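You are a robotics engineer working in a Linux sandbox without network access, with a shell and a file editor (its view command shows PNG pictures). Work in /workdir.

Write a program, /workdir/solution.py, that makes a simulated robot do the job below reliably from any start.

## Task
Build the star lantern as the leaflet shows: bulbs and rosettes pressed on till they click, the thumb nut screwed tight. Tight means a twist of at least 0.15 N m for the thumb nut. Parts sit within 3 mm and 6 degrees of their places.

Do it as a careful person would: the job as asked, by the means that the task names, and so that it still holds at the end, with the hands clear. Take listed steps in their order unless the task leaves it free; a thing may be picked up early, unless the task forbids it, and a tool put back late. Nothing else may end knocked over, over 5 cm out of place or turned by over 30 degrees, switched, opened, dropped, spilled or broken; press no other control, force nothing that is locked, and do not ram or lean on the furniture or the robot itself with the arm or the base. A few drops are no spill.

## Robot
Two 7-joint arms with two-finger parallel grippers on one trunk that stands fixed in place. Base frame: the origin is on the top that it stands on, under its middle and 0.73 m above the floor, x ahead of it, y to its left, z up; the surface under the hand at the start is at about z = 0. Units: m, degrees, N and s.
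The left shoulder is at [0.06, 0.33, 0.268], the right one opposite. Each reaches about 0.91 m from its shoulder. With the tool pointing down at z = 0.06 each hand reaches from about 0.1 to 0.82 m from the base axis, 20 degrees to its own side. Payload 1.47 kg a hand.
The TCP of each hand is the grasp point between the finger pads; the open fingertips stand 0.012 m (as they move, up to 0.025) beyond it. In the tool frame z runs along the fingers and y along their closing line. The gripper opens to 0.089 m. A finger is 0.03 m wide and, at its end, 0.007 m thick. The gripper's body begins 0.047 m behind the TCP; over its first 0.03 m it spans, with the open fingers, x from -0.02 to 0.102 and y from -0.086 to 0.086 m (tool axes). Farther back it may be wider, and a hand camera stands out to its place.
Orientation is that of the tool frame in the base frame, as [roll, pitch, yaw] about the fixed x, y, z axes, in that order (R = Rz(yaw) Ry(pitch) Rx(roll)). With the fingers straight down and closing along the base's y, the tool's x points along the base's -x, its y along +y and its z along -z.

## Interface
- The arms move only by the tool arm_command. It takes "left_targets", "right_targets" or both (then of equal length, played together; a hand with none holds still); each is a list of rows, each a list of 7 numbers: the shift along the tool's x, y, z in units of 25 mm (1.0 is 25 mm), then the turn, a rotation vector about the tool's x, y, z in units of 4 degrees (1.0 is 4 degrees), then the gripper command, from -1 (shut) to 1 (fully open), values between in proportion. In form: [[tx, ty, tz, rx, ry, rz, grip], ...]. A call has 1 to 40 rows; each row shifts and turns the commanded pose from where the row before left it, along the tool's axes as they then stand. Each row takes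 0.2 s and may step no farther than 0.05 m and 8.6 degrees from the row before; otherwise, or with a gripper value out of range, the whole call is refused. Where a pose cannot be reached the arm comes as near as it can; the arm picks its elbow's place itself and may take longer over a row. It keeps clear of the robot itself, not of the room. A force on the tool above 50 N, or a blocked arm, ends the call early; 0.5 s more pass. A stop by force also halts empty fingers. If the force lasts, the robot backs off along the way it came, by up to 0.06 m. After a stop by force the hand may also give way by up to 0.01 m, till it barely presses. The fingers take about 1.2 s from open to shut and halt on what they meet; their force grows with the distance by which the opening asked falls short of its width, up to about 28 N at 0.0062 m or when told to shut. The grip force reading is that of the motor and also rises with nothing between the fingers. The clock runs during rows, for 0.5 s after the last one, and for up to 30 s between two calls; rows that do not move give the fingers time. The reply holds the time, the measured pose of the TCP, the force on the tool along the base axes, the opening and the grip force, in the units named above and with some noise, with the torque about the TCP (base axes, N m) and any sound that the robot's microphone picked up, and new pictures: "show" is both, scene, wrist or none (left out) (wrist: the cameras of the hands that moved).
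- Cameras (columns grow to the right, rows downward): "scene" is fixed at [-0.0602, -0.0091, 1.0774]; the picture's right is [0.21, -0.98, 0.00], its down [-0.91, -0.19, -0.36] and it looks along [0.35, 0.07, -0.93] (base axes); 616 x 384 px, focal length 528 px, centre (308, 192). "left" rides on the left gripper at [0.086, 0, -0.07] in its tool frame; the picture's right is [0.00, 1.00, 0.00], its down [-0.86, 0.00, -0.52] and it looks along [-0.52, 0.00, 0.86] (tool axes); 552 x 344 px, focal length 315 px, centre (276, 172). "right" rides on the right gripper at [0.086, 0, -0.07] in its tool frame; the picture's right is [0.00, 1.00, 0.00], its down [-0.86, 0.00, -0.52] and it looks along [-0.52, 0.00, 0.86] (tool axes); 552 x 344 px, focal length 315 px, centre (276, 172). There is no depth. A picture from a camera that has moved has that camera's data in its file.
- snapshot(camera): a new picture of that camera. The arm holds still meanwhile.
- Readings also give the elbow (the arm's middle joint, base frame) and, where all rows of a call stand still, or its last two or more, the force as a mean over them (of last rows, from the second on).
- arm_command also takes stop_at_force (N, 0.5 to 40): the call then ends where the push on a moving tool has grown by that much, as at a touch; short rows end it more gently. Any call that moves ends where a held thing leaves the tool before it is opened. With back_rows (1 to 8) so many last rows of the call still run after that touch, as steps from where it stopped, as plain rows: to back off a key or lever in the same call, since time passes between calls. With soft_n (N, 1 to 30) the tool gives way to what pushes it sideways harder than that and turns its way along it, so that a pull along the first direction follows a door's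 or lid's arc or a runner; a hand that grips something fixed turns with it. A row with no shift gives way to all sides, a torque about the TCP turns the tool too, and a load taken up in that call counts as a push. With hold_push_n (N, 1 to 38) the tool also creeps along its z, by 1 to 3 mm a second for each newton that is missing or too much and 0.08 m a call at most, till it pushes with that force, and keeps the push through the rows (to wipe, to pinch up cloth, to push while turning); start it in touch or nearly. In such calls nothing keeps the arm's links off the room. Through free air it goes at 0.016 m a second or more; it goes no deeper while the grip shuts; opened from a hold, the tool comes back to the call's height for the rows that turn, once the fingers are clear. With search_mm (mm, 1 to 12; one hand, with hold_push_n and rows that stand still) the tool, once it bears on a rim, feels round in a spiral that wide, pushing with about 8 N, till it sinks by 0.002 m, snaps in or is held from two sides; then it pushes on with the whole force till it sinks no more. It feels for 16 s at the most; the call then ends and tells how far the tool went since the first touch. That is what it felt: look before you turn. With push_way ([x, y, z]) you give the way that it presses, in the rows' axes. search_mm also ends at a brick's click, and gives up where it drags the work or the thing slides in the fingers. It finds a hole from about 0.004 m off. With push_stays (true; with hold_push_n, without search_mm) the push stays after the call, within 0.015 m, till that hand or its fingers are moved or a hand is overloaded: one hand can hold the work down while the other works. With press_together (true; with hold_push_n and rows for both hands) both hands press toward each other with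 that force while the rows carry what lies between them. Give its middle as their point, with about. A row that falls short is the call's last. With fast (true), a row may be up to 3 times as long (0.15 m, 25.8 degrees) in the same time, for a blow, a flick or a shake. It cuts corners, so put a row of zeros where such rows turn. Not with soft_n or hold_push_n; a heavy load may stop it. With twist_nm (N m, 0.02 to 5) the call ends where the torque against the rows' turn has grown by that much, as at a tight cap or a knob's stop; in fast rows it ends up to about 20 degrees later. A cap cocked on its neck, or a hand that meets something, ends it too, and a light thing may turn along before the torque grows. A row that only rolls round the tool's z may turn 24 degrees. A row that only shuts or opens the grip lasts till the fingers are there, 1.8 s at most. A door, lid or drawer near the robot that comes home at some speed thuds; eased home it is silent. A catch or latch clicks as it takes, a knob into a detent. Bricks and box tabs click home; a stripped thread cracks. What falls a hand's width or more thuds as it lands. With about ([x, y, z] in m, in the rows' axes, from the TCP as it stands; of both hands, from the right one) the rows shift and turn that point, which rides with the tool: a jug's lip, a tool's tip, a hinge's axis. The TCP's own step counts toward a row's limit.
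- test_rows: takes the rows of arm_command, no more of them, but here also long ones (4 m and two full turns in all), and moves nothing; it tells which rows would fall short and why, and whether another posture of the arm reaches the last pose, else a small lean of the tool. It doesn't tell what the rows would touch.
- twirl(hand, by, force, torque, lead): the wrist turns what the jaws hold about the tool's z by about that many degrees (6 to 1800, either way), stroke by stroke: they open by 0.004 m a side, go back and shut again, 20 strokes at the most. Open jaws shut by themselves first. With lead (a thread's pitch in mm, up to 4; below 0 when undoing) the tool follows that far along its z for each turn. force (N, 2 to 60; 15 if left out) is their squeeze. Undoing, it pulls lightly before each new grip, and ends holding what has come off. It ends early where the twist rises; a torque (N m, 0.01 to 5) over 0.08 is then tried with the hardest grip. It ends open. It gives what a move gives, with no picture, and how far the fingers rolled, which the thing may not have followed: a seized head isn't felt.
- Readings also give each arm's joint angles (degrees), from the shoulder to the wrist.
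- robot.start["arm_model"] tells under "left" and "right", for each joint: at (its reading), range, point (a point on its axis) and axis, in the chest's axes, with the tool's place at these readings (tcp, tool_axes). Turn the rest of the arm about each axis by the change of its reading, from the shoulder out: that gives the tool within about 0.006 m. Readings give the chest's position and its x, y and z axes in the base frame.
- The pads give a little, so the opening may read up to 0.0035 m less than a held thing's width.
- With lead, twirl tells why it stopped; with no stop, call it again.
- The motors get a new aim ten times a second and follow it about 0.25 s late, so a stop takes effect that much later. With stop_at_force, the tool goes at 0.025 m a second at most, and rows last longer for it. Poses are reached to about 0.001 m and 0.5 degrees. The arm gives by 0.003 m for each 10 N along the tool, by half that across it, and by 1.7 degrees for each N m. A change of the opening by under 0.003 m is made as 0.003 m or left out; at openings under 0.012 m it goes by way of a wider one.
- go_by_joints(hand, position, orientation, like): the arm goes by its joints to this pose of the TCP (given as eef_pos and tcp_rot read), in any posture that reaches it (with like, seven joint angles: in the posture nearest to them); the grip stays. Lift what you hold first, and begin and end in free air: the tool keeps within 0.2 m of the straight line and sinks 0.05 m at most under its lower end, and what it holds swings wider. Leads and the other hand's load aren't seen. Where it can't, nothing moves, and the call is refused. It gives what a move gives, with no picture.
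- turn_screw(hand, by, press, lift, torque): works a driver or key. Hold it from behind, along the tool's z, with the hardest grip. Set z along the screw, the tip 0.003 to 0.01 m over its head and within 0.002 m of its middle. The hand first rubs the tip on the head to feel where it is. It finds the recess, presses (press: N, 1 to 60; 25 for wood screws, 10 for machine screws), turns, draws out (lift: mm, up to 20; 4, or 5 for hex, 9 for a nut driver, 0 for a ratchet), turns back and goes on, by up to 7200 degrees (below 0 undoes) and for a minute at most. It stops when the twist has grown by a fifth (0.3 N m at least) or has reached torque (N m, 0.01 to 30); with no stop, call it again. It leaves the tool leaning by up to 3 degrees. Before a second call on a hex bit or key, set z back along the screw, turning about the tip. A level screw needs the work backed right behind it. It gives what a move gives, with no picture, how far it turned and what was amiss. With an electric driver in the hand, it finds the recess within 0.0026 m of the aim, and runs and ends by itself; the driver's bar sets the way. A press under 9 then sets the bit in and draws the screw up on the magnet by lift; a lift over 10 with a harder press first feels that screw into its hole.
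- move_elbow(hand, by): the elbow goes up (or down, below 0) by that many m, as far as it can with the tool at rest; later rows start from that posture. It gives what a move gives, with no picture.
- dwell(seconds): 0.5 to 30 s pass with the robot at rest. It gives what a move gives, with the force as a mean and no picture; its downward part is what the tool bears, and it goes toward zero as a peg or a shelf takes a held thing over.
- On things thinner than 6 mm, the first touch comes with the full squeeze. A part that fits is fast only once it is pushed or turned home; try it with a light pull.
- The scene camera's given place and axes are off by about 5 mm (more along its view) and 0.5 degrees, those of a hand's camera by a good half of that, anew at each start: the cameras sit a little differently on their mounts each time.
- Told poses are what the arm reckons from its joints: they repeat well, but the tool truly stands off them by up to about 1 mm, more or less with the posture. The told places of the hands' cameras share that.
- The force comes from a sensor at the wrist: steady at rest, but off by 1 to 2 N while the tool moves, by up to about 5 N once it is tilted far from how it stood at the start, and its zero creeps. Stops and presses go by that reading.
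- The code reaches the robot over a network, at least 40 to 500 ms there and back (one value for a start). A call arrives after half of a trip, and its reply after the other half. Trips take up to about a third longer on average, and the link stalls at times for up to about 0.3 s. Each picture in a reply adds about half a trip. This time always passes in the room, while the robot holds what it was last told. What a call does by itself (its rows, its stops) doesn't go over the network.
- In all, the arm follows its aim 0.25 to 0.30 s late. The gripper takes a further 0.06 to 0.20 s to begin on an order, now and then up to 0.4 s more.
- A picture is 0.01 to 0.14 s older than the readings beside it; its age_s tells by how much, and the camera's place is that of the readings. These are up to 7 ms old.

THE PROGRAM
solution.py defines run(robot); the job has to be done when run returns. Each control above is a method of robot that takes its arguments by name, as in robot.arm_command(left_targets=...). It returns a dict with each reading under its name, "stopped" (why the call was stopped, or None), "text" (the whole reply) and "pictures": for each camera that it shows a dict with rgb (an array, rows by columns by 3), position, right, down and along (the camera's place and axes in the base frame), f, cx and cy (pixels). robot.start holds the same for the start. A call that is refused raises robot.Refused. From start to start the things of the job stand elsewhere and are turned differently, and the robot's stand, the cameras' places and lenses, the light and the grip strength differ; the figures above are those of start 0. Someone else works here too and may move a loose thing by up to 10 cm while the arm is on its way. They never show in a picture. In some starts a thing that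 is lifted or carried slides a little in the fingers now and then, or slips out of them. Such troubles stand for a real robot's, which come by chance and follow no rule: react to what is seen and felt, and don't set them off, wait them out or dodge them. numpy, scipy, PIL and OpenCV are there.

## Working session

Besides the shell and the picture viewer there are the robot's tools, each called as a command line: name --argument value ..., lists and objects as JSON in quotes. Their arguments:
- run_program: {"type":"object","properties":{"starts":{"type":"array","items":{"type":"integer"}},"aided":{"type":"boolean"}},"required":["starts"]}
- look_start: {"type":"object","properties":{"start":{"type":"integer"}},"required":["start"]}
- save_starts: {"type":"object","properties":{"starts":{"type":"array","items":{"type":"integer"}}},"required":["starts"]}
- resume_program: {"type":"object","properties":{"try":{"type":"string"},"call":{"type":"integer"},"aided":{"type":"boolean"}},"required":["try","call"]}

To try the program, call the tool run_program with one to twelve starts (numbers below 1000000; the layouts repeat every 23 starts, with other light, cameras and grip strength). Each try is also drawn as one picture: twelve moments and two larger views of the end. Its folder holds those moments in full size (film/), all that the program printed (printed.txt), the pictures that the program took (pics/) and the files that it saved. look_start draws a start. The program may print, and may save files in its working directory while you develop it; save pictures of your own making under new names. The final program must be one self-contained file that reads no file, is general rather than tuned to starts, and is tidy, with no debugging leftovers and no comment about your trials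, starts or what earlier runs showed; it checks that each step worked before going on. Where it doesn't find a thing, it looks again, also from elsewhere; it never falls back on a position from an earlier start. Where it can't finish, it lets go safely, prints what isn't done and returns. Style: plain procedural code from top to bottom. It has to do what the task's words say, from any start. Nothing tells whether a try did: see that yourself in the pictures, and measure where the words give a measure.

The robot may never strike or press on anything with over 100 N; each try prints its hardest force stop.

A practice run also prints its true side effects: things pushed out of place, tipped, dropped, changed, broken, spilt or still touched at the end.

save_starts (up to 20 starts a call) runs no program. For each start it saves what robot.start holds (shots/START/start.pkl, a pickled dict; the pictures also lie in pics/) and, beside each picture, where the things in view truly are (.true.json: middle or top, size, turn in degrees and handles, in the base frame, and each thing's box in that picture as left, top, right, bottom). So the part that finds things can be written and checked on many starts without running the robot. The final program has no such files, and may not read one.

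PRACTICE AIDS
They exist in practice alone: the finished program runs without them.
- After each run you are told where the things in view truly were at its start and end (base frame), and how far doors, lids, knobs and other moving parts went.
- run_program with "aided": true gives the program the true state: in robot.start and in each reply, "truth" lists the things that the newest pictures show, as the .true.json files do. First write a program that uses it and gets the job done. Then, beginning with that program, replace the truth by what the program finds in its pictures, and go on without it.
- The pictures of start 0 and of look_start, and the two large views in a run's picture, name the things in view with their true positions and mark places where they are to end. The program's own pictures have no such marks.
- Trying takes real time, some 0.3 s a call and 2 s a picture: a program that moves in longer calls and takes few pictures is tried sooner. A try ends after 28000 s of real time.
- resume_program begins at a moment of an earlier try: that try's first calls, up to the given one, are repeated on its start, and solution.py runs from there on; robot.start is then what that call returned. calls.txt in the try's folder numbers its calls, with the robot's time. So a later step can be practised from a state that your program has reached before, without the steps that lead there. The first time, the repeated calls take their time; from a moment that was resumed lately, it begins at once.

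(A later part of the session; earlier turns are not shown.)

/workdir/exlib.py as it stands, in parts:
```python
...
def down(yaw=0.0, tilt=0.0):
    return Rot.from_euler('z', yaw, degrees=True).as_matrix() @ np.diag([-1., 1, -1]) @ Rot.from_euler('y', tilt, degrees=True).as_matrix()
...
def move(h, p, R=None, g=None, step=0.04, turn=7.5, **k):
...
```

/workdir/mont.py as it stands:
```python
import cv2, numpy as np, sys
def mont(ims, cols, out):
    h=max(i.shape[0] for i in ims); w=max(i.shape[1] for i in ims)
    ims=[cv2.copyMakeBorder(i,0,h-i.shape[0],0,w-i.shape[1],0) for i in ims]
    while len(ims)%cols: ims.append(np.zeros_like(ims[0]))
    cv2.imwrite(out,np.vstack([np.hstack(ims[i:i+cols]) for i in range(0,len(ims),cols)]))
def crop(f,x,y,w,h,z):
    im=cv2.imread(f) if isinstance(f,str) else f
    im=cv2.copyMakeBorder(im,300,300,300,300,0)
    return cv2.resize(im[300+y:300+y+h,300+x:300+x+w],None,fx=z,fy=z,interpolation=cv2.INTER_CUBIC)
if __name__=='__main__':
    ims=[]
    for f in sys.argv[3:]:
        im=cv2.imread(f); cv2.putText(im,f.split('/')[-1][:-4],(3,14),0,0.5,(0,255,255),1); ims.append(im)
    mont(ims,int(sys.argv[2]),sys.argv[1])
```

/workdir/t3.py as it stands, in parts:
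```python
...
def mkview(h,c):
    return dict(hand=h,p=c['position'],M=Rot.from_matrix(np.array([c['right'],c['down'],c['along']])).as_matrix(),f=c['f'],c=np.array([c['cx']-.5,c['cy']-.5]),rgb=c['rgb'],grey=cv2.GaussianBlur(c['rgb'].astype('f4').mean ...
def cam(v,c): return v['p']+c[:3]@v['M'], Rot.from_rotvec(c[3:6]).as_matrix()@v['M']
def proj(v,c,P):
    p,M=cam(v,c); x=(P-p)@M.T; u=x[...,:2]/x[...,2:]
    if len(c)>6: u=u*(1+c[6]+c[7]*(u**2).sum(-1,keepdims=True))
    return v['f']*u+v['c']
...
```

View /workdir/v/a.png

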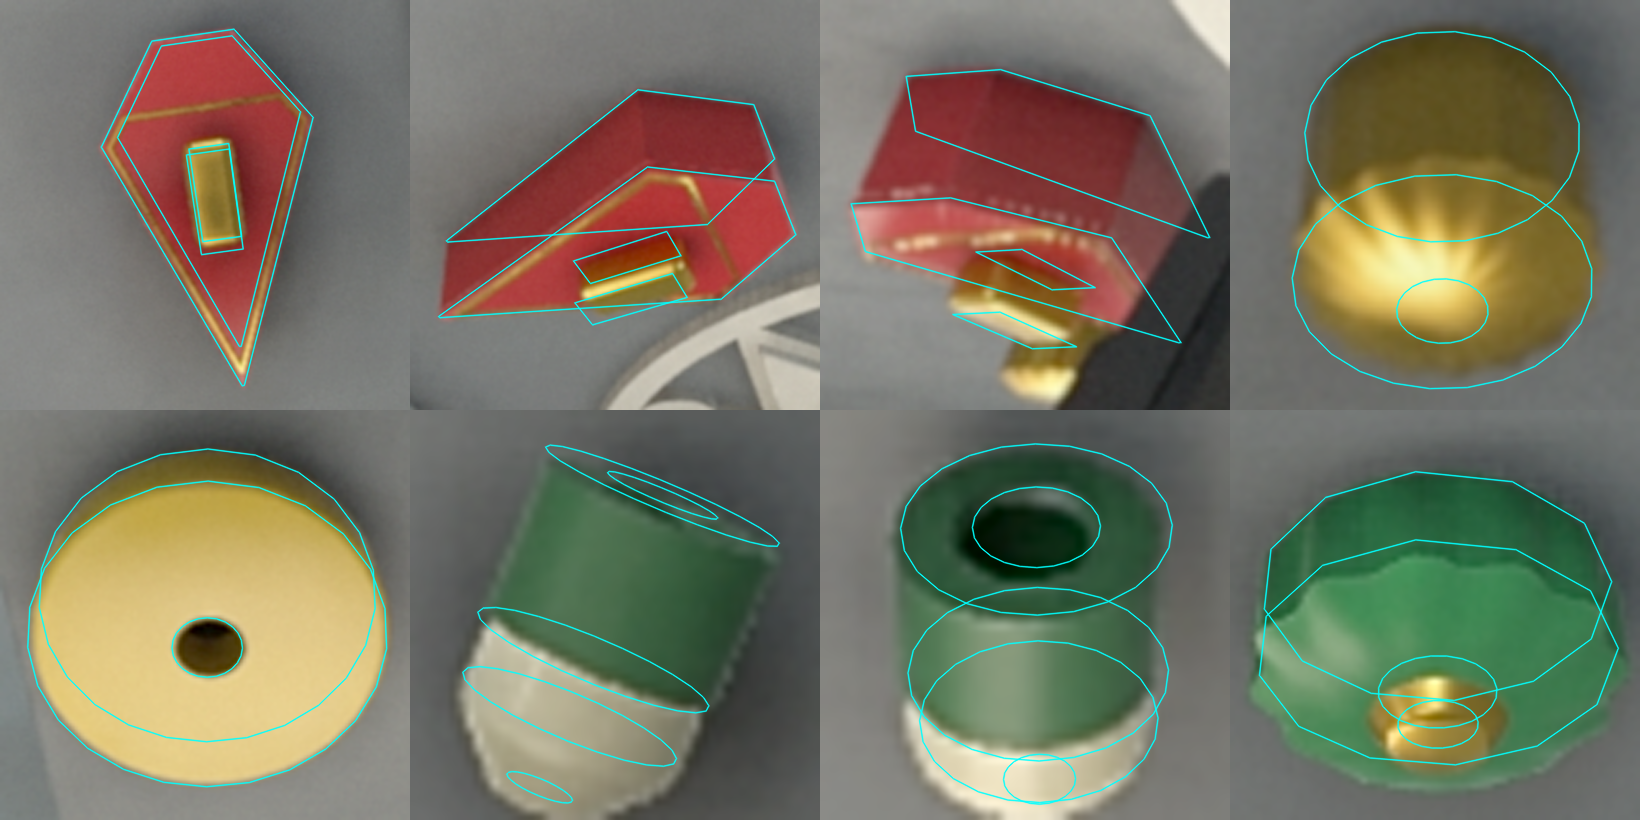

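```bash
cd /workdir; cat > t6.py <<'E'
from t3 import *
C=pickle.load(open('cal.pkl','rb'))
def peak(v,a,b,sign):
    a=np.array(a,float);b=np.array(b,float);n=int(np.linalg.norm(b-a)*10); X=a+np.linspace(0,1,n)[:,None]*(b-a)
    I=map_coordinates(v['grey'],[X[:,1],X[:,0]],order=3); return X[np.argmax(sign*np.gradient(I))]
for s in (0,1):
    S=pickle.load(open(f'runs/005_start{s}/snaps.pkl','rb'))
    for hh in ('left','right'):
        X=[];O=[];MM=[]
        for t,h,r in S:
            if h!=hh: continue
            c=r['pictures'][h]; rd=r['reading']; R=Rot.from_euler('xyz',rd[h+'_tcp_rot'],degrees=True).as_matrix(); v=mkview(h,c)
            p,M=cam(v,C[(s,h)][4:12]); O.append(R.T@(p-rd[h+'_eef_pos'])); MM.append(M@R); X.append(v['grey']); w=rd[h+'_width']
        v['grey']=np.median(X,0); v['p']=np.mean(O,0); v['M']=np.mean(MM,0); z6=np.zeros(6)
        def back(u,x=.015):
            d=np.r_[(u-v['c'])/v['f'],1]@v['M']; return 1000*(v['p']+d*(x-v['p'][0])/d[0])
        pr=lambda y,z:proj(v,z6,np.array([.015,y,z]))
        out=[]
        for sg in (1,-1):
            out.append([back(peak(v,pr(sg*(w/2+.0045),.029),pr(sg*(w/2+.0045),.02),-1))[2],back(peak(v,pr(sg*(w/2+.010),.018),pr(sg*(w/2+.004),.018),-1))[1],back(peak(v,pr(sg*(w/2+.010),.012),pr(sg*(w/2+.010),-.0),-1))[2]])
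        print(s,hh,w,'cam',1000*v['p'],'tip z, outer y, step z',np.array(out).ravel(),'mid y',np.mean(out,0)[1].round(2))
E
python3 t6.py
```

```text
0 left 0.0092 cam [ 86.14   0.04 -70.21] tip z, outer y, step z [ 24.07  11.55   6.3   24.26 -11.98   6.6 ] mid y -0.22
0 right 0.0092 cam [ 89.37   0.26 -70.9 ] tip z, outer y, step z [ 23.46  12.1    5.82  24.11 -11.58   8.83] mid y 0.26
1 left 0.0092 cam [ 87.19  -0.49 -67.88] tip z, outer y, step z [ 23.32  11.72  11.81  23.26 -11.8    9.19] mid y -0.04
1 right 0.0101 cam [ 84.7    1.72 -68.77] tip z, outer y, step z [ 23.53  11.8    5.38  23.41 -11.91   5.91] mid y -0.05
```

```bash
cd /workdir; mkdir -p src
cat > src/1_head.py <<'E'
"""Builds the star lantern: bulbs, star points, rosettes, centre disc and thumb nut, in that order.

Everything is found with the hand cameras, which are first calibrated on the lantern frame.
Lengths are in metres and angles in degrees. A thing's pose is (x, y, z, yaw, pitch, roll) of its foot.
"""
import cv2
import numpy as np
from scipy.optimize import least_squares
from scipy.spatial.transform import Rotation as Rot

# ---------------------------------------------------------------- what is known beforehand

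SIDE = {'left': 1, 'right': -1}
OTHER = {'left': 'right', 'right': 'left'}
UP = np.array([0., 0, 1])
FULL_OPENING = 0.0888
CAMERA_AT = np.array([0.086, 0, -0.07])
TRAVEL_HEIGHT = 0.14

FRAME_RADIUS, PLATE_TOP, STUD_TOP = 0.115, 0.006, 0.058
LEAFLET_WIDTH, LEAFLET_DEPTH, LEAFLET_HEIGHT, LEAFLET_LEAN = 0.42, 0.193, 0.265, 0.153
SOCKET_LENGTH = 0.010

# For each kind of part, in the leaflet's order:
#   profile  (radius, height) pairs of a round part       width   what the jaws close on
#   hold     the fingertips' height over its foot         seat    (radius, bearing, height) on the frame
#   entry    how far over its seat it first meets the frame
KINDS = {
    'bulb': dict(count=5, colour='green', width=0.014, hold=0.003, seat=(0.048, 0, 0.011), entry=0.006,
                 profile=[(0.007, 0), (0.007, 0.010), (0.007, 0.0125), (0.0053, 0.016), (0.002, 0.018)]),
    'star point': dict(count=5, colour='red', width=0.010, hold=0.028, seat=(0.053, 0, 0.006), entry=0.005,
                       corners=[(-0.038, 0.010), (-0.0145, 0.0265), (0.054, 0.0003)], body=0.026, top=0.039),
    'rosette': dict(count=5, colour='green', width=0.036, hold=0.003, seat=(0.088, 36, 0.006), entry=0.008,
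                    profile=[(0.018, 0), (0.018, 0.011), (0.004, 0.017)]),
    'centre disc': dict(count=1, colour='gold', width=0.054, hold=0.003, seat=(0, 0, 0.032), entry=0.026,
                        profile=[(0.027, 0), (0.027, 0.012)]),
    'thumb nut': dict(count=1, colour='gold', width=0.026, hold=0.006, seat=(0, 0, 0.044), entry=0.014,
                      profile=[(0.0133, 0), (0.0133, 0.018), (0.004, 0.023)]),
}

# ---------------------------------------------------------------- what is learnt while working

LINK = {}    # the robot, its newest readings and the sounds heard
ARM = {}     # for each hand: its kinematics, commanded pose, opening and camera correction
SCENE = {}   # the frame, the leaflet, the loose parts, other things, and the seats that are filled


# ---------------------------------------------------------------- geometry

def wrap(angle):
    return (np.asarray(angle) + 180) % 360 - 180


def bearing(vector):
    return np.degrees(np.arctan2(vector[..., 1], vector[..., 0]))


def toward(angle):
    """Level unit vectors with these bearings."""
    angle = np.radians(angle)
    return np.stack([np.cos(angle), np.sin(angle), 0 * angle], -1)


def turned(yaw, pitch=0, roll=0):
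    return Rot.from_euler('ZYX', [yaw, pitch, roll], degrees=True).as_matrix()


def pointing(heading, tilt=0):
    """Tool axes with the camera on the side of `heading` and the fingers swung that way by `tilt` from straight down."""
    return turned(heading, -tilt, 180)


def placed(pose, points):
    return np.asarray(points) @ turned(*pose[3:]).T + pose[:3]


def shape(kind):
    """Points whose convex hull is the part's body."""
    spec = KINDS[kind]
    if 'corners' in spec:
        return np.array([(x, s * y, z) for x, y in spec['corners'] for s in (1, -1) for z in (0, spec['body'])])
    return np.vstack([r * toward(np.arange(0, 360, 10)) + z * UP for r, z in spec['profile']])


def lying(pose):
    return abs(pose[4]) > 45


def seat_pose(kind, number):
    radius, angle, height = KINDS[kind]['seat']
    angle += 72 * number
    frame = SCENE['frame']
    return np.array([*placed(frame, radius * toward(angle) + height * UP), frame[3] + angle, 0, 0])


def frame_outline():
    """Points along the edges of the frame's top face, with their outward normals."""
    rim, inner, pad = toward(np.arange(8, 65, 2)), toward(np.r_[7:28:2, 45:66:2]), toward(np.r_[91:182:10, -109:-18:10])
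    points = [FRAME_RADIUS * rim, 0.104 * inner, 0.088 * toward(36) + 0.016 * pad]
    normals = [rim, -inner, pad]
    for side in (1, -1):
        corner = 0.0483 * toward(36 * side)
        flank = np.array([0.114, 0, 0]) - corner
        points += [np.linspace(0.058, 0.070, 5)[:, None] * toward(36) + side * 0.006 * toward(126),
                   corner + np.linspace(0.2, 0.75, 14)[:, None] * flank]
        normals += [[side * toward(126)] * 5, [toward(bearing(flank) + 90 * side)] * 14]
    fifths = [turned(72 * k).T for k in range(5)]
    return (np.vstack([np.vstack(points) @ f for f in fifths]) + PLATE_TOP * UP,
            np.vstack([np.vstack(normals) @ f for f in fifths]))

E
cat > src/3_vision.py <<'E'

# ---------------------------------------------------------------- pictures

def camera(view):
    """The camera's corrected place and axes (rows: right, down, along)."""
    fix = ARM[view['hand']]['camera fix']
    return view['place'] + fix[:3] @ view['axes'], Rot.from_rotvec(fix[3:], degrees=True).as_matrix() @ view['axes']


def project(view, points):
    place, axes = camera(view)
    seen = (points - place) @ axes.T
    return view['f'] * seen[..., :2] / np.maximum(seen[..., 2:], 0.01) + view['centre']


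def on_plane(view, pixels, height):
    place, axes = camera(view)
    flat = (pixels - view['centre']) / view['f']
    rays = flat @ axes[:2] + axes[2]
    return place + rays * (height - place[2]) / np.minimum(rays[..., 2:], -0.01)


def sample(image, pixels, smooth=cv2.INTER_LINEAR):
    """The image's values at these pixels, 0 outside it."""
    grid = np.clip(pixels, -1e4, 1e4).astype(np.float32).reshape(-1, pixels.shape[-2], 2)
    return cv2.remap(image, grid, None, smooth).reshape(pixels.shape[:-1] + image.shape[2:])


def hull(pixels):
    return cv2.convexHull(np.asarray(pixels, np.float32))[:, 0]


def paint(mask, pixels, value):
    cv2.fillConvexPoly(mask, np.round(hull(pixels)).astype(np.int32), value)


def make_view(hand, reply):
    """A hand camera's picture with its colour classes and the mask of what the fingers leave free."""
    picture = reply['pictures'][hand]
    axes = Rot.from_matrix([picture['right'], picture['down'], picture['along']]).as_matrix()
    view = dict(hand=hand, place=np.array(picture['position']), axes=axes, f=picture['f'],
                centre=np.array([picture['cx'], picture['cy']]) - 0.5)
    rgb = cv2.GaussianBlur(picture['rgb'].astype(np.float32), (0, 0), 0.7) + 1
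    coarse = rgb[::4, ::4].reshape(-1, 3)
    tints = coarse / coarse.mean(1, keepdims=True)
    spread = np.ptp(tints, axis=1)
    view['rgb'] = rgb = rgb / np.median(tints[spread <= max(0.25, spread.min())], 0)
    view['grey'] = rgb.mean(2)
    hue, saturation, value = cv2.split(cv2.cvtColor(rgb, cv2.COLOR_RGB2HSV))
    vivid = saturation * value / (value + 10)
    view['green'] = np.float32((hue > 85) & (hue < 175) & (vivid > 0.2))
    view['red'] = np.float32(((hue < 20) | (hue > 330)) & (vivid > 0.24))
    view['gold'] = np.float32((hue >= 20) & (hue < 68) & (vivid > 0.33))
    view['blue'] = np.float32((hue > 200) & (hue < 250) & (vivid > 0.45))
    view['coloured'] = view['green'] + view['red'] + view['gold']

    p, R = tool_pose(hand, reply)
    half = reply[hand + '_width'] / 2
    tip = tip_length(2 * half)
    free = np.ones(hue.shape, np.float32)
    for side in (1, -1):
        for x, thick, end in ((0.0155, 0.0075, tip), (0.0155, 0.014, tip - 0.016), (0.019, 0.04, tip - 0.046)):
            box = np.array([(a, side * b, c) for a in (-x, x) for b in (half, half + thick) for c in (-0.05, end)])
            paint(free, project(view, p + box @ R.T), 0)
    view['free'] = cv2.erode(free, np.ones((5, 5)), borderValue=0)
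    return view


def find_edges(view, colour, pixels, normals, reach):
    """Where, along each normal, a thing of this colour ends. Returns the edges, which were found and which are in sight."""
    steps = np.arange(-reach - 2.5, reach + 2.6, 0.5)
    spots = pixels[:, None] + steps[:, None] * normals[:, None]
    rgb, free = sample(view['rgb'], spots, cv2.INTER_CUBIC), sample(view['free'], spots) > 0.99
    change = np.linalg.norm(rgb[:, 5:-3] - rgb[:, 3:-5], axis=2)
    if colour == 'white':
        grey, plain = rgb.mean(2), sample(view['coloured'], spots) < 0.1
        gate = (grey[:, :-8] > 1.15 * grey[:, 8:]) & plain[:, :-8] & plain[:, 8:]
    else:
        member = sample(view[colour], spots)
        gate = member[:, :-8] - member[:, 8:] > 0.4
    before, here, after = change[:, :-2], change[:, 1:-1], change[:, 2:]
    strength = here * ((gate & free[:, :-8] & free[:, 8:])[:, 1:-1] & (here >= before) & (here >= after))
    best = np.arange(len(pixels)), strength.argmax(1)
    bend = np.minimum(before[best] - 2 * here[best] + after[best], -1e-6)
    offset = steps[best[1] + 5] + np.clip(0.25 * (before[best] - after[best]) / bend, -0.5, 0.5)
    middle = len(steps) // 2
    return pixels + offset[:, None] * normals, strength[best] > 4, free[:, middle - 5] & free[:, middle + 5]


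def image_normals(view, points, along, outward):
    """Unit normals in the picture for edges that run `along`, on their `outward` side."""
    pixels = project(view, points)
    normals = (project(view, points + 1e-4 * along) - pixels)[:, ::-1] * [1, -1]
    normals /= np.linalg.norm(normals, axis=1, keepdims=True) + 1e-12
    return normals * np.sign(np.sum((project(view, points + 1e-4 * outward) - pixels) * normals, 1, keepdims=True))


def outline(view, kind, pose):
    """Points of the thing, in its own axes, that make edges in this view, with their normals in the picture."""
    R = turned(*pose[3:])
    if kind == 'frame':
        points, outward = frame_outline()
        world = placed(pose, points)
        normals = image_normals(view, world, np.cross(UP, outward) @ R.T, outward @ R.T)
        wall = np.sum((project(view, world - PLATE_TOP * UP) - project(view, world)) * normals, 1)
        sharp = (wall < 0.3) | (wall > 3.5)
        return points[sharp], normals[sharp]
    body = shape(kind)
    pixels = project(view, placed(pose, body))
    order = cv2.convexHull(pixels.astype(np.float32), returnPoints=False)[:, 0]
    following = np.roll(order, -1)
    sides = pixels[following] - pixels[order]
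    lengths = np.linalg.norm(sides, axis=1)
    where = np.interp((np.arange(90) + 0.5) / 90, np.r_[0, lengths.cumsum()] / lengths.sum(), np.arange(len(order) + 1))
    i, share = where.astype(int), where[:, None] % 1
    points = body[order[i]] * (1 - share) + body[following[i]] * share
    normals = (sides / lengths[:, None])[i, ::-1] * [1, -1]
    if kind == 'bulb':
        radial = toward(np.arange(0, 360, 8))
        seam = KINDS[kind]['width'] / 2 * radial + SOCKET_LENGTH * UP
        sight = (camera(view)[0] - pose[:3]) @ R
        front = radial @ sight > 0.15 * np.linalg.norm(sight)
        across = image_normals(view, placed(pose, seam), np.cross(UP, radial) @ R.T, R[:, 2])
        socket = points[:, 2] < SOCKET_LENGTH - 0.0005
        return np.vstack([points[socket], seam[front]]), np.vstack([normals[socket], across[front]])
    return points, normals


def fit(views, kind, guess, doubt, reach=10, camera_doubt=None):
    """Fits a thing's outline to the pictures' edges; `doubt` tells how unsure each number of the guessed pose is.

    With `camera_doubt` the camera's correction is fitted too. Returns the pose and the share of the outline that fits.
    """
    colour = KINDS[kind]['colour'] if kind in KINDS else 'white'
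    arm = ARM[views[0]['hand']]
    x = np.zeros(6 if camera_doubt is None else 12)

    def misses(x, matches):
        if camera_doubt is not None:
            arm['camera fix'] = x[6:] * camera_doubt
        pose = guess + x[:6] * doubt
        return np.concatenate([np.sum((project(view, placed(pose, points)) - edges) * normals, 1)
                               for view, points, edges, normals in matches])

    def costs(x, matches, scale):
        miss = misses(x, matches)
        return np.r_[np.sign(miss) * np.sqrt(np.log1p((miss / scale) ** 2)) * scale, 0.7 * x]

    for span in (reach, reach, 5, 3, 2):
        matches, in_sight, pose = [], 0, guess + x[:6] * doubt
        for view in views:
            points, normals = outline(view, kind, pose)
            edges, found, visible = find_edges(view, colour, project(view, placed(pose, points)), normals, span)
            matches.append((view, points[found], edges[found], normals[found]))
            in_sight += np.sum(visible | found)
        x = least_squares(costs, x, args=(matches, span / 4), max_nfev=15).x
    return guess + x[:6] * doubt, np.sum(np.abs(misses(x, matches)) < 1.2) / max(in_sight, 20)


def contrast(view, points, outward, step):
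    """How much brighter the picture is just inside these edge points than just outside; 0 where they are hidden."""
    inside, outside = project(view, points - step * outward), project(view, points + step * outward)
    ratio = np.log((sample(view['grey'], inside) + 1) / (sample(view['grey'], outside) + 1))
    return np.clip(ratio, -0.35, 0.35) * (sample(view['free'], inside) * sample(view['free'], outside) > 0.99)


def find_frame(views):
    """The frame's pose from the view that shows it best, or None."""
    cell = 0.002
    radius = cell * np.hypot(*np.mgrid[-64:65, -64:65])
    ring, around = np.abs(radius - 0.110) < 0.004, np.abs(radius - 0.122) < 0.004
    template = np.float32(ring / ring.sum() - around / around.sum())
    x, y = np.mgrid[0:0.8:cell, -0.55:0.55:cell]
    plane = np.stack([x, y, 0 * x + PLATE_TOP], -1)
    points, outward = frame_outline()
    eye = toward(np.arange(-90, 91, 15))
    angles = np.arange(0, 360, 1.5)
    turns = np.array([turned(a).T for a in angles])
    best, best_score = None, 0
    for view in views:
        pixels = project(view, plane)
        seen = sample(view['free'], pixels) > 0.99
        white = np.log(sample(view['rgb'].min(2), pixels) + 1)
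        raised = np.clip(cv2.morphologyEx(np.where(seen, white, 6), cv2.MORPH_TOPHAT, np.ones((13, 13))), 0, 0.3) * seen
        response = cv2.filter2D(np.float32(raised), -1, template)
        centre = plane[np.unravel_index(response.argmax(), response.shape)] - PLATE_TOP * UP
        if response.max() < 0.08:
            continue
        spokes = np.abs(contrast(view, centre + points @ turns, outward @ turns, 0.003)).mean(1)
        hanger = centre + (0.012 * eye + [0.121, 0, PLATE_TOP]) @ turns
        hanger = np.max([contrast(v, hanger, eye @ turns, 0.004).mean(1) for v in views], 0)
        guess = np.array([*centre, angles[np.argmax(spokes + 0.2 * hanger)], 0, 0])
        pose, share = fit([view], 'frame', guess, np.array([0.01, 0.01, 0.003, 3, 0, 0]), reach=5)
        if share > 0.35 and share * response.max() > best_score:
            best, best_score = pose, share * response.max()
    return best


def find_leaflet(views):
    """The pose of the middle of the leaflet's lower edge, its x axis pointing behind it, or None."""
    half, t = LEAFLET_WIDTH / 2, np.linspace(0.03, 0.97, 16)[:, None]
    rise, across = np.array([LEAFLET_LEAN, 0, LEAFLET_HEIGHT]), np.array([0., 1, 0])
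    points = np.vstack([(2 * t - 1) * half * across, half * across + t * rise / 2, -half * across + t * rise / 2])
    outward = np.repeat([-rise / np.linalg.norm(rise), across, -across], len(t), 0)
    best, score = np.r_[SCENE['frame'][:2] + [0.2, 0], 0], 0
    for spans, counts, step in (((0.15, 0.25, 24), (26, 35, 17), 0.01), ((0.012, 0.016, 3), (9, 9, 9), 0.004)):
        grid = np.meshgrid(*[np.linspace(-s, s, n) for s, n in zip(spans, counts)])
        trials = best + np.stack(grid, -1).reshape(-1, 3)
        turns = Rot.from_euler('z', -trials[:, 2:], degrees=True).as_matrix()
        edges, normals = points @ turns + (trials * [1, 1, 0])[:, None], outward @ turns
        scores = sum(contrast(view, edges, normals, step).mean(1) for view in views)
        best, score = trials[scores.argmax()], scores.max()
    return np.array([best[0], best[1], 0, best[2], 0, 0]) if score > 0.25 else None


def open_table(view):
    """The mask of what neither the fingers nor the leaflet hide."""
    mask = view['free'].copy()
    section = ((-0.005, 0), (LEAFLET_DEPTH, 0), (LEAFLET_LEAN, LEAFLET_HEIGHT + 0.005))
    wedge = [(x, side * (LEAFLET_WIDTH / 2 + 0.003), z) for x, z in section for side in (1, -1)]
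    paint(mask, project(view, placed(SCENE['leaflet'], wedge)), 0)
    return mask


def middle_of(polygon):
    m = cv2.moments(polygon)
    return np.array([m['m10'], m['m01']]) / max(m['m00'], 1e-9)


def blobs(view, colour, table):
    """The convex outlines of this colour's patches that lie wholly in sight."""
    mask = view[colour]
    if colour == 'red':
        mask = np.maximum(mask, view['gold'] * cv2.morphologyEx(mask, cv2.MORPH_CLOSE, np.ones((9, 9))))
    mask = cv2.morphologyEx(mask, cv2.MORPH_CLOSE, np.ones((3, 3)) if view['place'][2] > 0.3 else np.ones((7, 7)))
    contours, _ = cv2.findContours(np.uint8(mask * table), cv2.RETR_EXTERNAL, cv2.CHAIN_APPROX_NONE)
    inner = cv2.erode(table, np.ones((3, 3)), borderValue=0)
    whole = [c[:, 0] for c in contours if len(c) >= 8 and inner[c[:, 0, 1], c[:, 0, 0]].mean() > 0.85]
    return [hull(np.vstack([c + d for d in ((0.3, 0), (-0.3, 0), (0, 0.3), (0, -0.3))])) for c in whole]


def match_blob(view, kind, blob):
    """The resting pose in which a part of this kind looks most like the blob, and how alike they are (0 to 1)."""
    body = shape(kind)
    rests = [(0, 0, 0, 0)]
    if kind == 'star point':
        rests = [(0, yaw, 0, 0) for yaw in range(0, 360, 6)]
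    if kind == 'bulb':
        rests += [(KINDS[kind]['width'] / 2, yaw, 90, 0) for yaw in range(0, 360, 12)]
        dome = np.vstack([r * toward(np.arange(0, 360, 45)) + z * UP for r, z in ((0.005, 0.014), (0.002, 0.016))])
        body = body[body[:, 2] <= SOCKET_LENGTH]
    centre, area = middle_of(blob), cv2.contourArea(blob)
    best, best_score = None, 0
    for rest in rests:
        pose = np.array([0, 0, *rest], float)
        middle = placed(pose, body).mean(0)
        spot = on_plane(view, centre, middle[2])
        pose[:3] += spot - middle
        pose[:3] += spot - on_plane(view, middle_of(hull(project(view, placed(pose, body)))), middle[2])
        drawn = hull(project(view, placed(pose, body)))
        if not 0.25 < area / max(cv2.contourArea(drawn), 1) < 2.5:
            break
        shared = min(cv2.intersectConvexConvex(drawn, blob)[0], area, cv2.contourArea(drawn))
        score = shared / (area + cv2.contourArea(drawn) - shared)
        if kind == 'bulb':
            glass = project(view, placed(pose, dome))
            around = np.median(sample(view['rgb'], project(view, spot + 0.018 * toward(np.arange(0, 360, 20))))[:, 0])
            pale = np.clip((sample(view['rgb'], glass)[:, 0] / (around + 1) - 0.8) / 0.6, 0, 1)
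            score = np.sqrt(score * np.mean(pale * (1 - sample(view['green'], glass))))
        if score > best_score:
            best, best_score = pose, score
    return best, best_score


def find_parts(view):
    """The kit's parts in a view, as dicts, and other coloured things, as (x, y, radius)."""
    table, parts, others = open_table(view), [], []
    for colour in ('red', 'green', 'gold', 'blue'):
        for blob in blobs(view, colour, table):
            rim = on_plane(view, blob, 0.01)
            centre = on_plane(view, middle_of(blob), 0.01)
            if np.linalg.norm((centre - view['place'])[:2]) > 1.2 * view['place'][2]:
                continue
            matches = [(kind, *match_blob(view, kind, blob)) for kind in KINDS if KINDS[kind]['colour'] == colour]
            kind, pose, score = max(matches, key=lambda m: m[2], default=(None, None, 0))
            if score > (0.55 if kind == 'bulb' else 0.72):
                parts.append(dict(kind=kind, pose=pose, score=score))
            elif 0.015 < np.linalg.norm(rim - centre, axis=1).max() < 0.045:
                others.append((*centre[:2], np.linalg.norm(rim - centre, axis=1).max()))
            if colour != 'gold':
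                paint(table, blob, 0)
    return parts, others

E
cat > src/2_arm.py <<'E'

# ---------------------------------------------------------------- the arms' kinematics

def tool_pose(hand, reply=None):
    reply = reply or LINK['reply']
    return np.array(reply[hand + '_eef_pos']), Rot.from_euler('xyz', reply[hand + '_tcp_rot'], degrees=True).as_matrix()


def tip_length(opening):
    """How far the fingertips stand beyond the TCP; they swing on links as the jaws move."""
    return np.sqrt(0.0547 ** 2 - (opening / 2 - 0.0094) ** 2) - 0.0297

E
cat > t7.py <<'E'
import pickle,json,time,sys
for f in ('1_head','2_arm','3_vision'): exec(open(f'src/{f}.py').read())
from mont import mont,crop
np.set_printoptions(precision=2,suppress=True,linewidth=200)
for h in SIDE: ARM[h]={'camera fix':np.zeros(6)}
NAME={'bulb':'plug-in bulb'}
def centre(k,pose): return placed(pose,{'bulb':[0,0,.009],'star point':[.008,0,0]}.get(k,[0,0,0]))
def judge(v,T,tag):
    P,O=find_parts(v); out=[]
    for p in P:
        c=centre(p['kind'],p['pose']); ts=[t for t in T if t['name']==NAME.get(p['kind'],p['kind'])]
        t=min(ts,key=lambda t:np.hypot(*(c[:2]-t['centre'][:2])),default=None)
        if t is None or np.hypot(*(c[:2]-t['centre'][:2]))>.012: print(tag,'FALSE',p['kind'],c,round(p['score'],2)); continue
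        dy=wrap(p['pose'][3]-t['yaw']) if p['kind'] in('bulb','star point') else 0
        if abs(dy)>25: print(tag,'yaw',p['kind'],dy,p['pose'][4])
        out.append((p['kind'],tuple(t['centre']),p['score']))
    return out
if __name__=='__main__':
  for s in (0,1):
    S=pickle.load(open(f'runs/005_start{s}/snaps.pkl','rb'))
    T={(t['name'],tuple(t['centre'])):t for _,_,r in S for t in r['truth']}.values()
    t0=time.time(); V=[make_view(h,{**r['reading'],**r}) for t,h,r in S if t=='survey']
    SCENE['frame']=find_frame(V); print(SCENE['frame']*[1e3,1e3,1e3,1,1,1],time.time()-t0)
    SCENE['leaflet']=find_leaflet(V); print(1000*placed(SCENE['leaflet'],[.0965,0,0]),SCENE['leaflet'][3],[(t['centre'],t['yaw']) for t in T if t['name']=='lantern leaflet'],time.time()-t0)
    A={}
    for i,v in enumerate(V):
        for k,c,sc in judge(v,T,i): A.setdefault((k,c),[]).append(sc)
    print([(k[0][:4],len(v),round(float(min(v)),2)) for k,v in sorted(A.items())],time.time()-t0)
    for hh in SIDE:
        V=[make_view(h,{**r['reading'],**r}) for t,h,r in S if t=='frame' and h==hh]
        print(fit(V,'frame',SCENE['frame'],np.array([.01,.01,.002,3,0,0]),camera_doubt=np.array([.003]*3+[.4]*3)),ARM[hh]['camera fix']*[1e3,1e3,1e3,17.45,17.45,17.45],time.time()-t0)
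    pickle.dump(ARM,open(f'arm{s}.pkl','wb'))
    for h in SIDE: ARM[h]={'camera fix':np.zeros(6)}
E
python3 t7.py
```

```text
[344.42  94.89   3.23   5.73   0.     0.  ] 0.6513209342956543
[586.25 142.35   0.  ] 6.75 [] 1.1935186386108398
1 FALSE thumb nut [ 0.53 -0.14  0.  ] 0.92
2 FALSE thumb nut [ 0.53 -0.13  0.  ] 0.93
4 FALSE thumb nut [ 0.52 -0.13  0.  ] 0.92
5 FALSE thumb nut [ 0.52 -0.13  0.  ] 0.89
6 FALSE thumb nut [ 0.52 -0.13  0.  ] 0.94
[('bulb', 2, 0.76), ('bulb', 1, 0.63), ('bulb', 4, 0.59), ('bulb', 4, 0.71), ('bulb', 4, 0.77), ('cent', 4, 0.91), ('rose', 1, 0.9), ('rose', 2, 0.9), ('rose', 3, 0.84), ('rose', 4, 0.89), ('rose', 1, 0.86), ('star', 2, 0.87), ('star', 2, 0.87), ('star', 1, 0.94), ('star', 4, 0.91), ('star', 4, 0.91)] 1.4244539737701416
(array([ 0.34,  0.1 , -0.  ,  5.36,  0.  ,  0.  ]), np.float64(0.9947089947089947)) [ 0.2   0.01  1.    1.68  5.79 -8.28] 1.5973460674285889
(array([0.34, 0.1 , 0.  , 5.55, 0.  , 0.  ]), np.float64(1.0)) [ 0.96 -1.84 -3.01  2.96  0.69 -2.87] 1.7843272686004639
[270.7   64.52   2.96 265.99   0.     0.  ] 0.4474680423736572
[594.19   6.96   0.  ] 0.75 [] 0.9784727096557617
2 FALSE thumb nut [ 0.49 -0.25  0.  ] 0.93
4 FALSE thumb nut [ 0.5  -0.25 -0.  ] 0.92
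5 FALSE thumb nut [ 0.5  -0.25  0.  ] 0.86
6 FALSE thumb nut [ 0.5  -0.25  0.  ] 0.92
7 FALSE thumb nut [ 0.5  -0.25 -0.  ] 0.95
[('bulb', 1, 0.89), ('bulb', 3, 0.78), ('bulb', 3, 0.8), ('bulb', 4, 0.66), ('bulb', 4, 0.77), ('cent', 1, 0.95), ('rose', 2, 0.87), ('rose', 3, 0.87), ('rose', 5, 0.88), ('rose', 5, 0.86), ('rose', 2, 0.83), ('star', 3, 0.9), ('star', 3, 0.91), ('star', 4, 0.85), ('star', 4, 0.88), ('star', 2, 0.9)] 1.2191872596740723
(array([  0.27,   0.06,  -0.  , 265.81,   0.  ,   0.  ]), np.float64(0.9928104575163399)) [-0.55 -2.15  2.61 -1.56  1.39 -2.73] 1.3876965045928955
(array([  0.27,   0.06,  -0.  , 265.72,   0.  ,   0.  ]), np.float64(0.9980314960629921)) [ 2.17  0.48  1.46 -0.07  0.65  0.54] 1.5594208240509033
```

```bash
cd /workdir; cat > t8.py <<'E'
from t7 import *
import t7
miss=0;tot=0
for s in range(40):
    st=pickle.load(open(f'shots/{s}/start.pkl','rb'))
    T={}
    for s2 in range(s%23,40,23):
      for c in ('scene','left','right'):
        for t in json.load(open(f'shots/{s2}/pics/000_{c}.true.json'))['things']: T[(t['name'],tuple(t['centre']))]=t
    T=list(T.values()); F=[t for t in T if t['name']=='lantern frame'][0]
    V=[make_view(h,st) for h in SIDE]
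    SCENE['frame']=np.array([*F['centre'][:2],0,0,0,0]); SCENE['leaflet']=L=find_leaflet(V)
    if L is None: print(s,'no leaflet'); continue
    for v in V:
        got=[c for k,c,sc in judge(v,T,(s,v['hand']))]; tb=cv2.erode(open_table(v),np.ones((5,5)))
        for t in T:
            if t['name'] in('plug-in bulb','rosette','star point','centre disc','thumb nut'):
                c=np.array(t['centre']); u=project(v,c+max(t['size'])/2*toward(np.arange(0,360,45)))
                if sample(tb,u).min()>.9 and np.linalg.norm((c-v['place'])[:2])<1.15*v['place'][2]:
                    tot+=1
                    if tuple(c) not in got: miss+=1; print(s,v['hand'],'MISS',t['name'],u.mean(0))
print(miss,tot)
ARM.update(pickle.load(open('arm0.pkl','rb'))); SCENE['leaflet']=np.array([.491,.133,0,7,0,0])
for t,h,r in pickle.load(open('runs/003_start0/snaps.pkl','rb'))[:13]:
    c=r['pictures'][h]; M=np.array([c['right'],c['down'],c['along']]); R=M.T@np.array([[0,1,0],[-.8557,0,-.5174],[-.5174,0,.8557]])
    r.update({h+'_eef_pos':c['position']-R@CAMERA_AT,h+'_tcp_rot':Rot.from_matrix(R).as_euler('xyz',degrees=True),h+'_width':.0888})
    v=make_view(h,r)
    for p in find_parts(v)[0]:
        po,sh=fit([v],p['kind'],p['pose'],np.array([.005,.005,0,10,0,0]),5); c=centre(p['kind'],po)
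        tt=min(r['truth'],key=lambda t:np.hypot(*(c[:2]-t['centre'][:2])))
        if t[:5]!='frame': print(t,p['kind'],round(p['score'],2),round(sh,2),1000*(c[:2]-tt['centre'][:2]),wrap(po[3]-tt['yaw']).round(1))
E
python3 t8.py | grep -v "FALSE thumb nut.* 0.[89][0-9]*$"
```

```text
(0, 'left') FALSE bulb [0.46 0.75 0.01] 0.82
(0, 'left') FALSE bulb [0.46 0.74 0.01] 0.83
1 left MISS rosette [129.19 206.  ]
(3, 'left') FALSE bulb [0.53 0.67 0.01] 0.76
(3, 'left') FALSE bulb [0.52 0.66 0.01] 0.77
4 left MISS rosette [221.57 140.38]
(6, 'left') FALSE bulb [0.57 0.66 0.01] 0.79
(6, 'left') FALSE bulb [0.57 0.65 0.01] 0.8
6 left MISS plug-in bulb [208.64 146.87]
(8, 'left') FALSE bulb [0.48 0.77 0.01] 0.81
(8, 'left') FALSE bulb [0.48 0.76 0.01] 0.8
(8, 'left') yaw bulb 26.0 90.0
9 left MISS plug-in bulb [298.09  44.94]
(10, 'left') FALSE bulb [0.61 0.68 0.01] 0.77
(10, 'left') FALSE bulb [0.6  0.67 0.01] 0.78
(11, 'right') yaw bulb 26.0 90.0
(12, 'left') FALSE bulb [0.62 0.7  0.01] 0.79
14 left MISS plug-in bulb [327.07 132.8 ]
(16, 'left') FALSE bulb [0.55 0.68 0.01] 0.77
(16, 'left') FALSE bulb [0.54 0.67 0.01] 0.77
(16, 'left') yaw bulb -28.0 90.0
(16, 'left') yaw bulb 32.0 90.0
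(17, 'left') FALSE bulb [0.54 0.73 0.01] 0.77
(17, 'left') FALSE bulb [0.54 0.72 0.01] 0.78
(17, 'right') FALSE centre disc [ 0.41 -0.17  0.  ] 0.72
(19, 'left') FALSE bulb [0.62 0.59 0.01] 0.79
(20, 'left') FALSE rosette [0.39 0.2  0.  ] 0.89
(20, 'right') FALSE rosette [0.38 0.19 0.  ] 0.94
(21, 'left') FALSE rosette [0.43 0.29 0.  ] 0.91
21 left MISS rosette [236.14  22.6 ]
(23, 'left') FALSE bulb [0.47 0.73 0.01] 0.63
(23, 'left') FALSE bulb [0.47 0.75 0.01] 0.8
(25, 'left') FALSE bulb [0.56 0.63 0.01] 0.79
(27, 'left') FALSE bulb [0.56 0.62 0.01] 0.72
(27, 'left') FALSE bulb [0.57 0.63 0.01] 0.78
27 left MISS rosette [147.03 135.81]
(28, 'left') FALSE bulb [0.53 0.64 0.01] 0.77
(29, 'left') FALSE bulb [0.58 0.62 0.01] 0.76
29 left MISS rosette [ 28.92 163.35]
29 left MISS rosette [52.82 90.15]
(31, 'left') FALSE bulb [0.48 0.77 0.01] 0.78
(31, 'left') FALSE bulb [0.48 0.76 0.01] 0.79
(32, 'left') FALSE bulb [0.56 0.7  0.01] 0.77
(32, 'left') FALSE bulb [0.55 0.69 0.01] 0.59
32 left MISS plug-in bulb [269.44 111.2 ]
(34, 'left') FALSE bulb [0.6  0.67 0.01] 0.79
37 left MISS plug-in bulb [291.31 152.79]
(37, 'right') FALSE star point [ 0.47 -0.52  0.  ] 0.72
37 right MISS plug-in bulb [504.1  151.92]
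(38, 'left') FALSE bulb [0.65 0.63 0.01] 0.56
38 right MISS plug-in bulb [537.39 175.79]
39 no leaflet
13 219
point star point 0.92 0.67 [ 0.27 -0.18] 0.0
point_side star point 0.94 0.87 [0.07 0.6 ] 0.1
point_side thumb nut 0.97 0.78 [110.79 -58.46] -10.7
nut thumb nut 0.96 0.82 [110.83 -57.66] -6.3
disc centre disc 0.99 0.94 [0.28 0.32] -40.8
bulb bulb 0.85 0.74 [0.23 0.8 ] 0.6
bulb bulb 0.93 0.58 [0.1  0.36] -5.1
bulb2 bulb 0.81 0.83 [-1.72  0.26] 11.5
bulb2 bulb 0.68 0.75 [-0.14 -0.33] 0.3
bulb3 bulb 0.72 0.79 [-1.46  0.53] 10.1
bulb3 bulb 0.79 0.83 [-0.5 -0.7] -7.6
ros rosette 0.9 0.68 [-0.75  0.14] 143.6
```

```bash
cd /workdir; cat > viz.py <<'E'
from t7 import *
def overlay(v,kind,pose,size=400,reach=3,pad=1.5,label=''):
    P,N=outline(v,kind,pose); U=project(v,placed(pose,P)); E,f,vis=find_edges(v,KINDS[kind]['colour'] if kind in KINDS else 'white',U,N,reach)
    m=(U.max(0)+U.min(0))/2; w=int(min(np.ptp(U,axis=0).max()*pad,560)); o=np.clip((m-w/2).astype(int),-290,[552,344]); Z=size/w
    im=crop((255*np.clip(v['rgb'][...,::-1]/255.,0,1)**.7).astype('u1'),*o,w,w,Z)
    for u in U: cv2.circle(im,tuple(np.round((u-o+.5)*Z-.5).astype(int).tolist()),1,(255,255,0),-1)
    for u in E[f]: cv2.circle(im,tuple(np.round((u-o+.5)*Z-.5).astype(int).tolist()),1,(255,0,255),-1)
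    cv2.putText(im,label,(3,14),0,.5,(0,255,255),1)
    return im
def oldviews():
    D={}
    for t,h,r in pickle.load(open('runs/003_start0/snaps.pkl','rb'))[:13]:
        c=r['pictures'][h]; M=np.array([c['right'],c['down'],c['along']]); R=M.T@np.array([[0,1,0],[-.8557,0,-.5174],[-.5174,0,.8557]])
        r.update({h+'_eef_pos':c['position']-R@CAMERA_AT,h+'_tcp_rot':Rot.from_matrix(R).as_euler('xyz',degrees=True),h+'_width':.0888})
        D[t]=make_view(h,r)
    return D
E
cat > t9.py <<'E'
from viz import *
ARM.update(pickle.load(open('arm0.pkl','rb'))); SCENE['leaflet']=np.array([.491,.133,0,7,0,0])
D=oldviews(); ims=[]
for t in ('point','nut','bulb','bulb2','bulb3','ros'):
    v=D[t]
    for p in find_parts(v)[0]:
        po,sh=fit([v],p['kind'],p['pose'],np.array([.005,.005,0.0005,10,0,0]),5); ims.append(overlay(v,p['kind'],po,380,label=t))
mont(ims[:7]+ims[-1:],4,'v/a.png')
E
python3 t9.py
```

```text
(no output)
```

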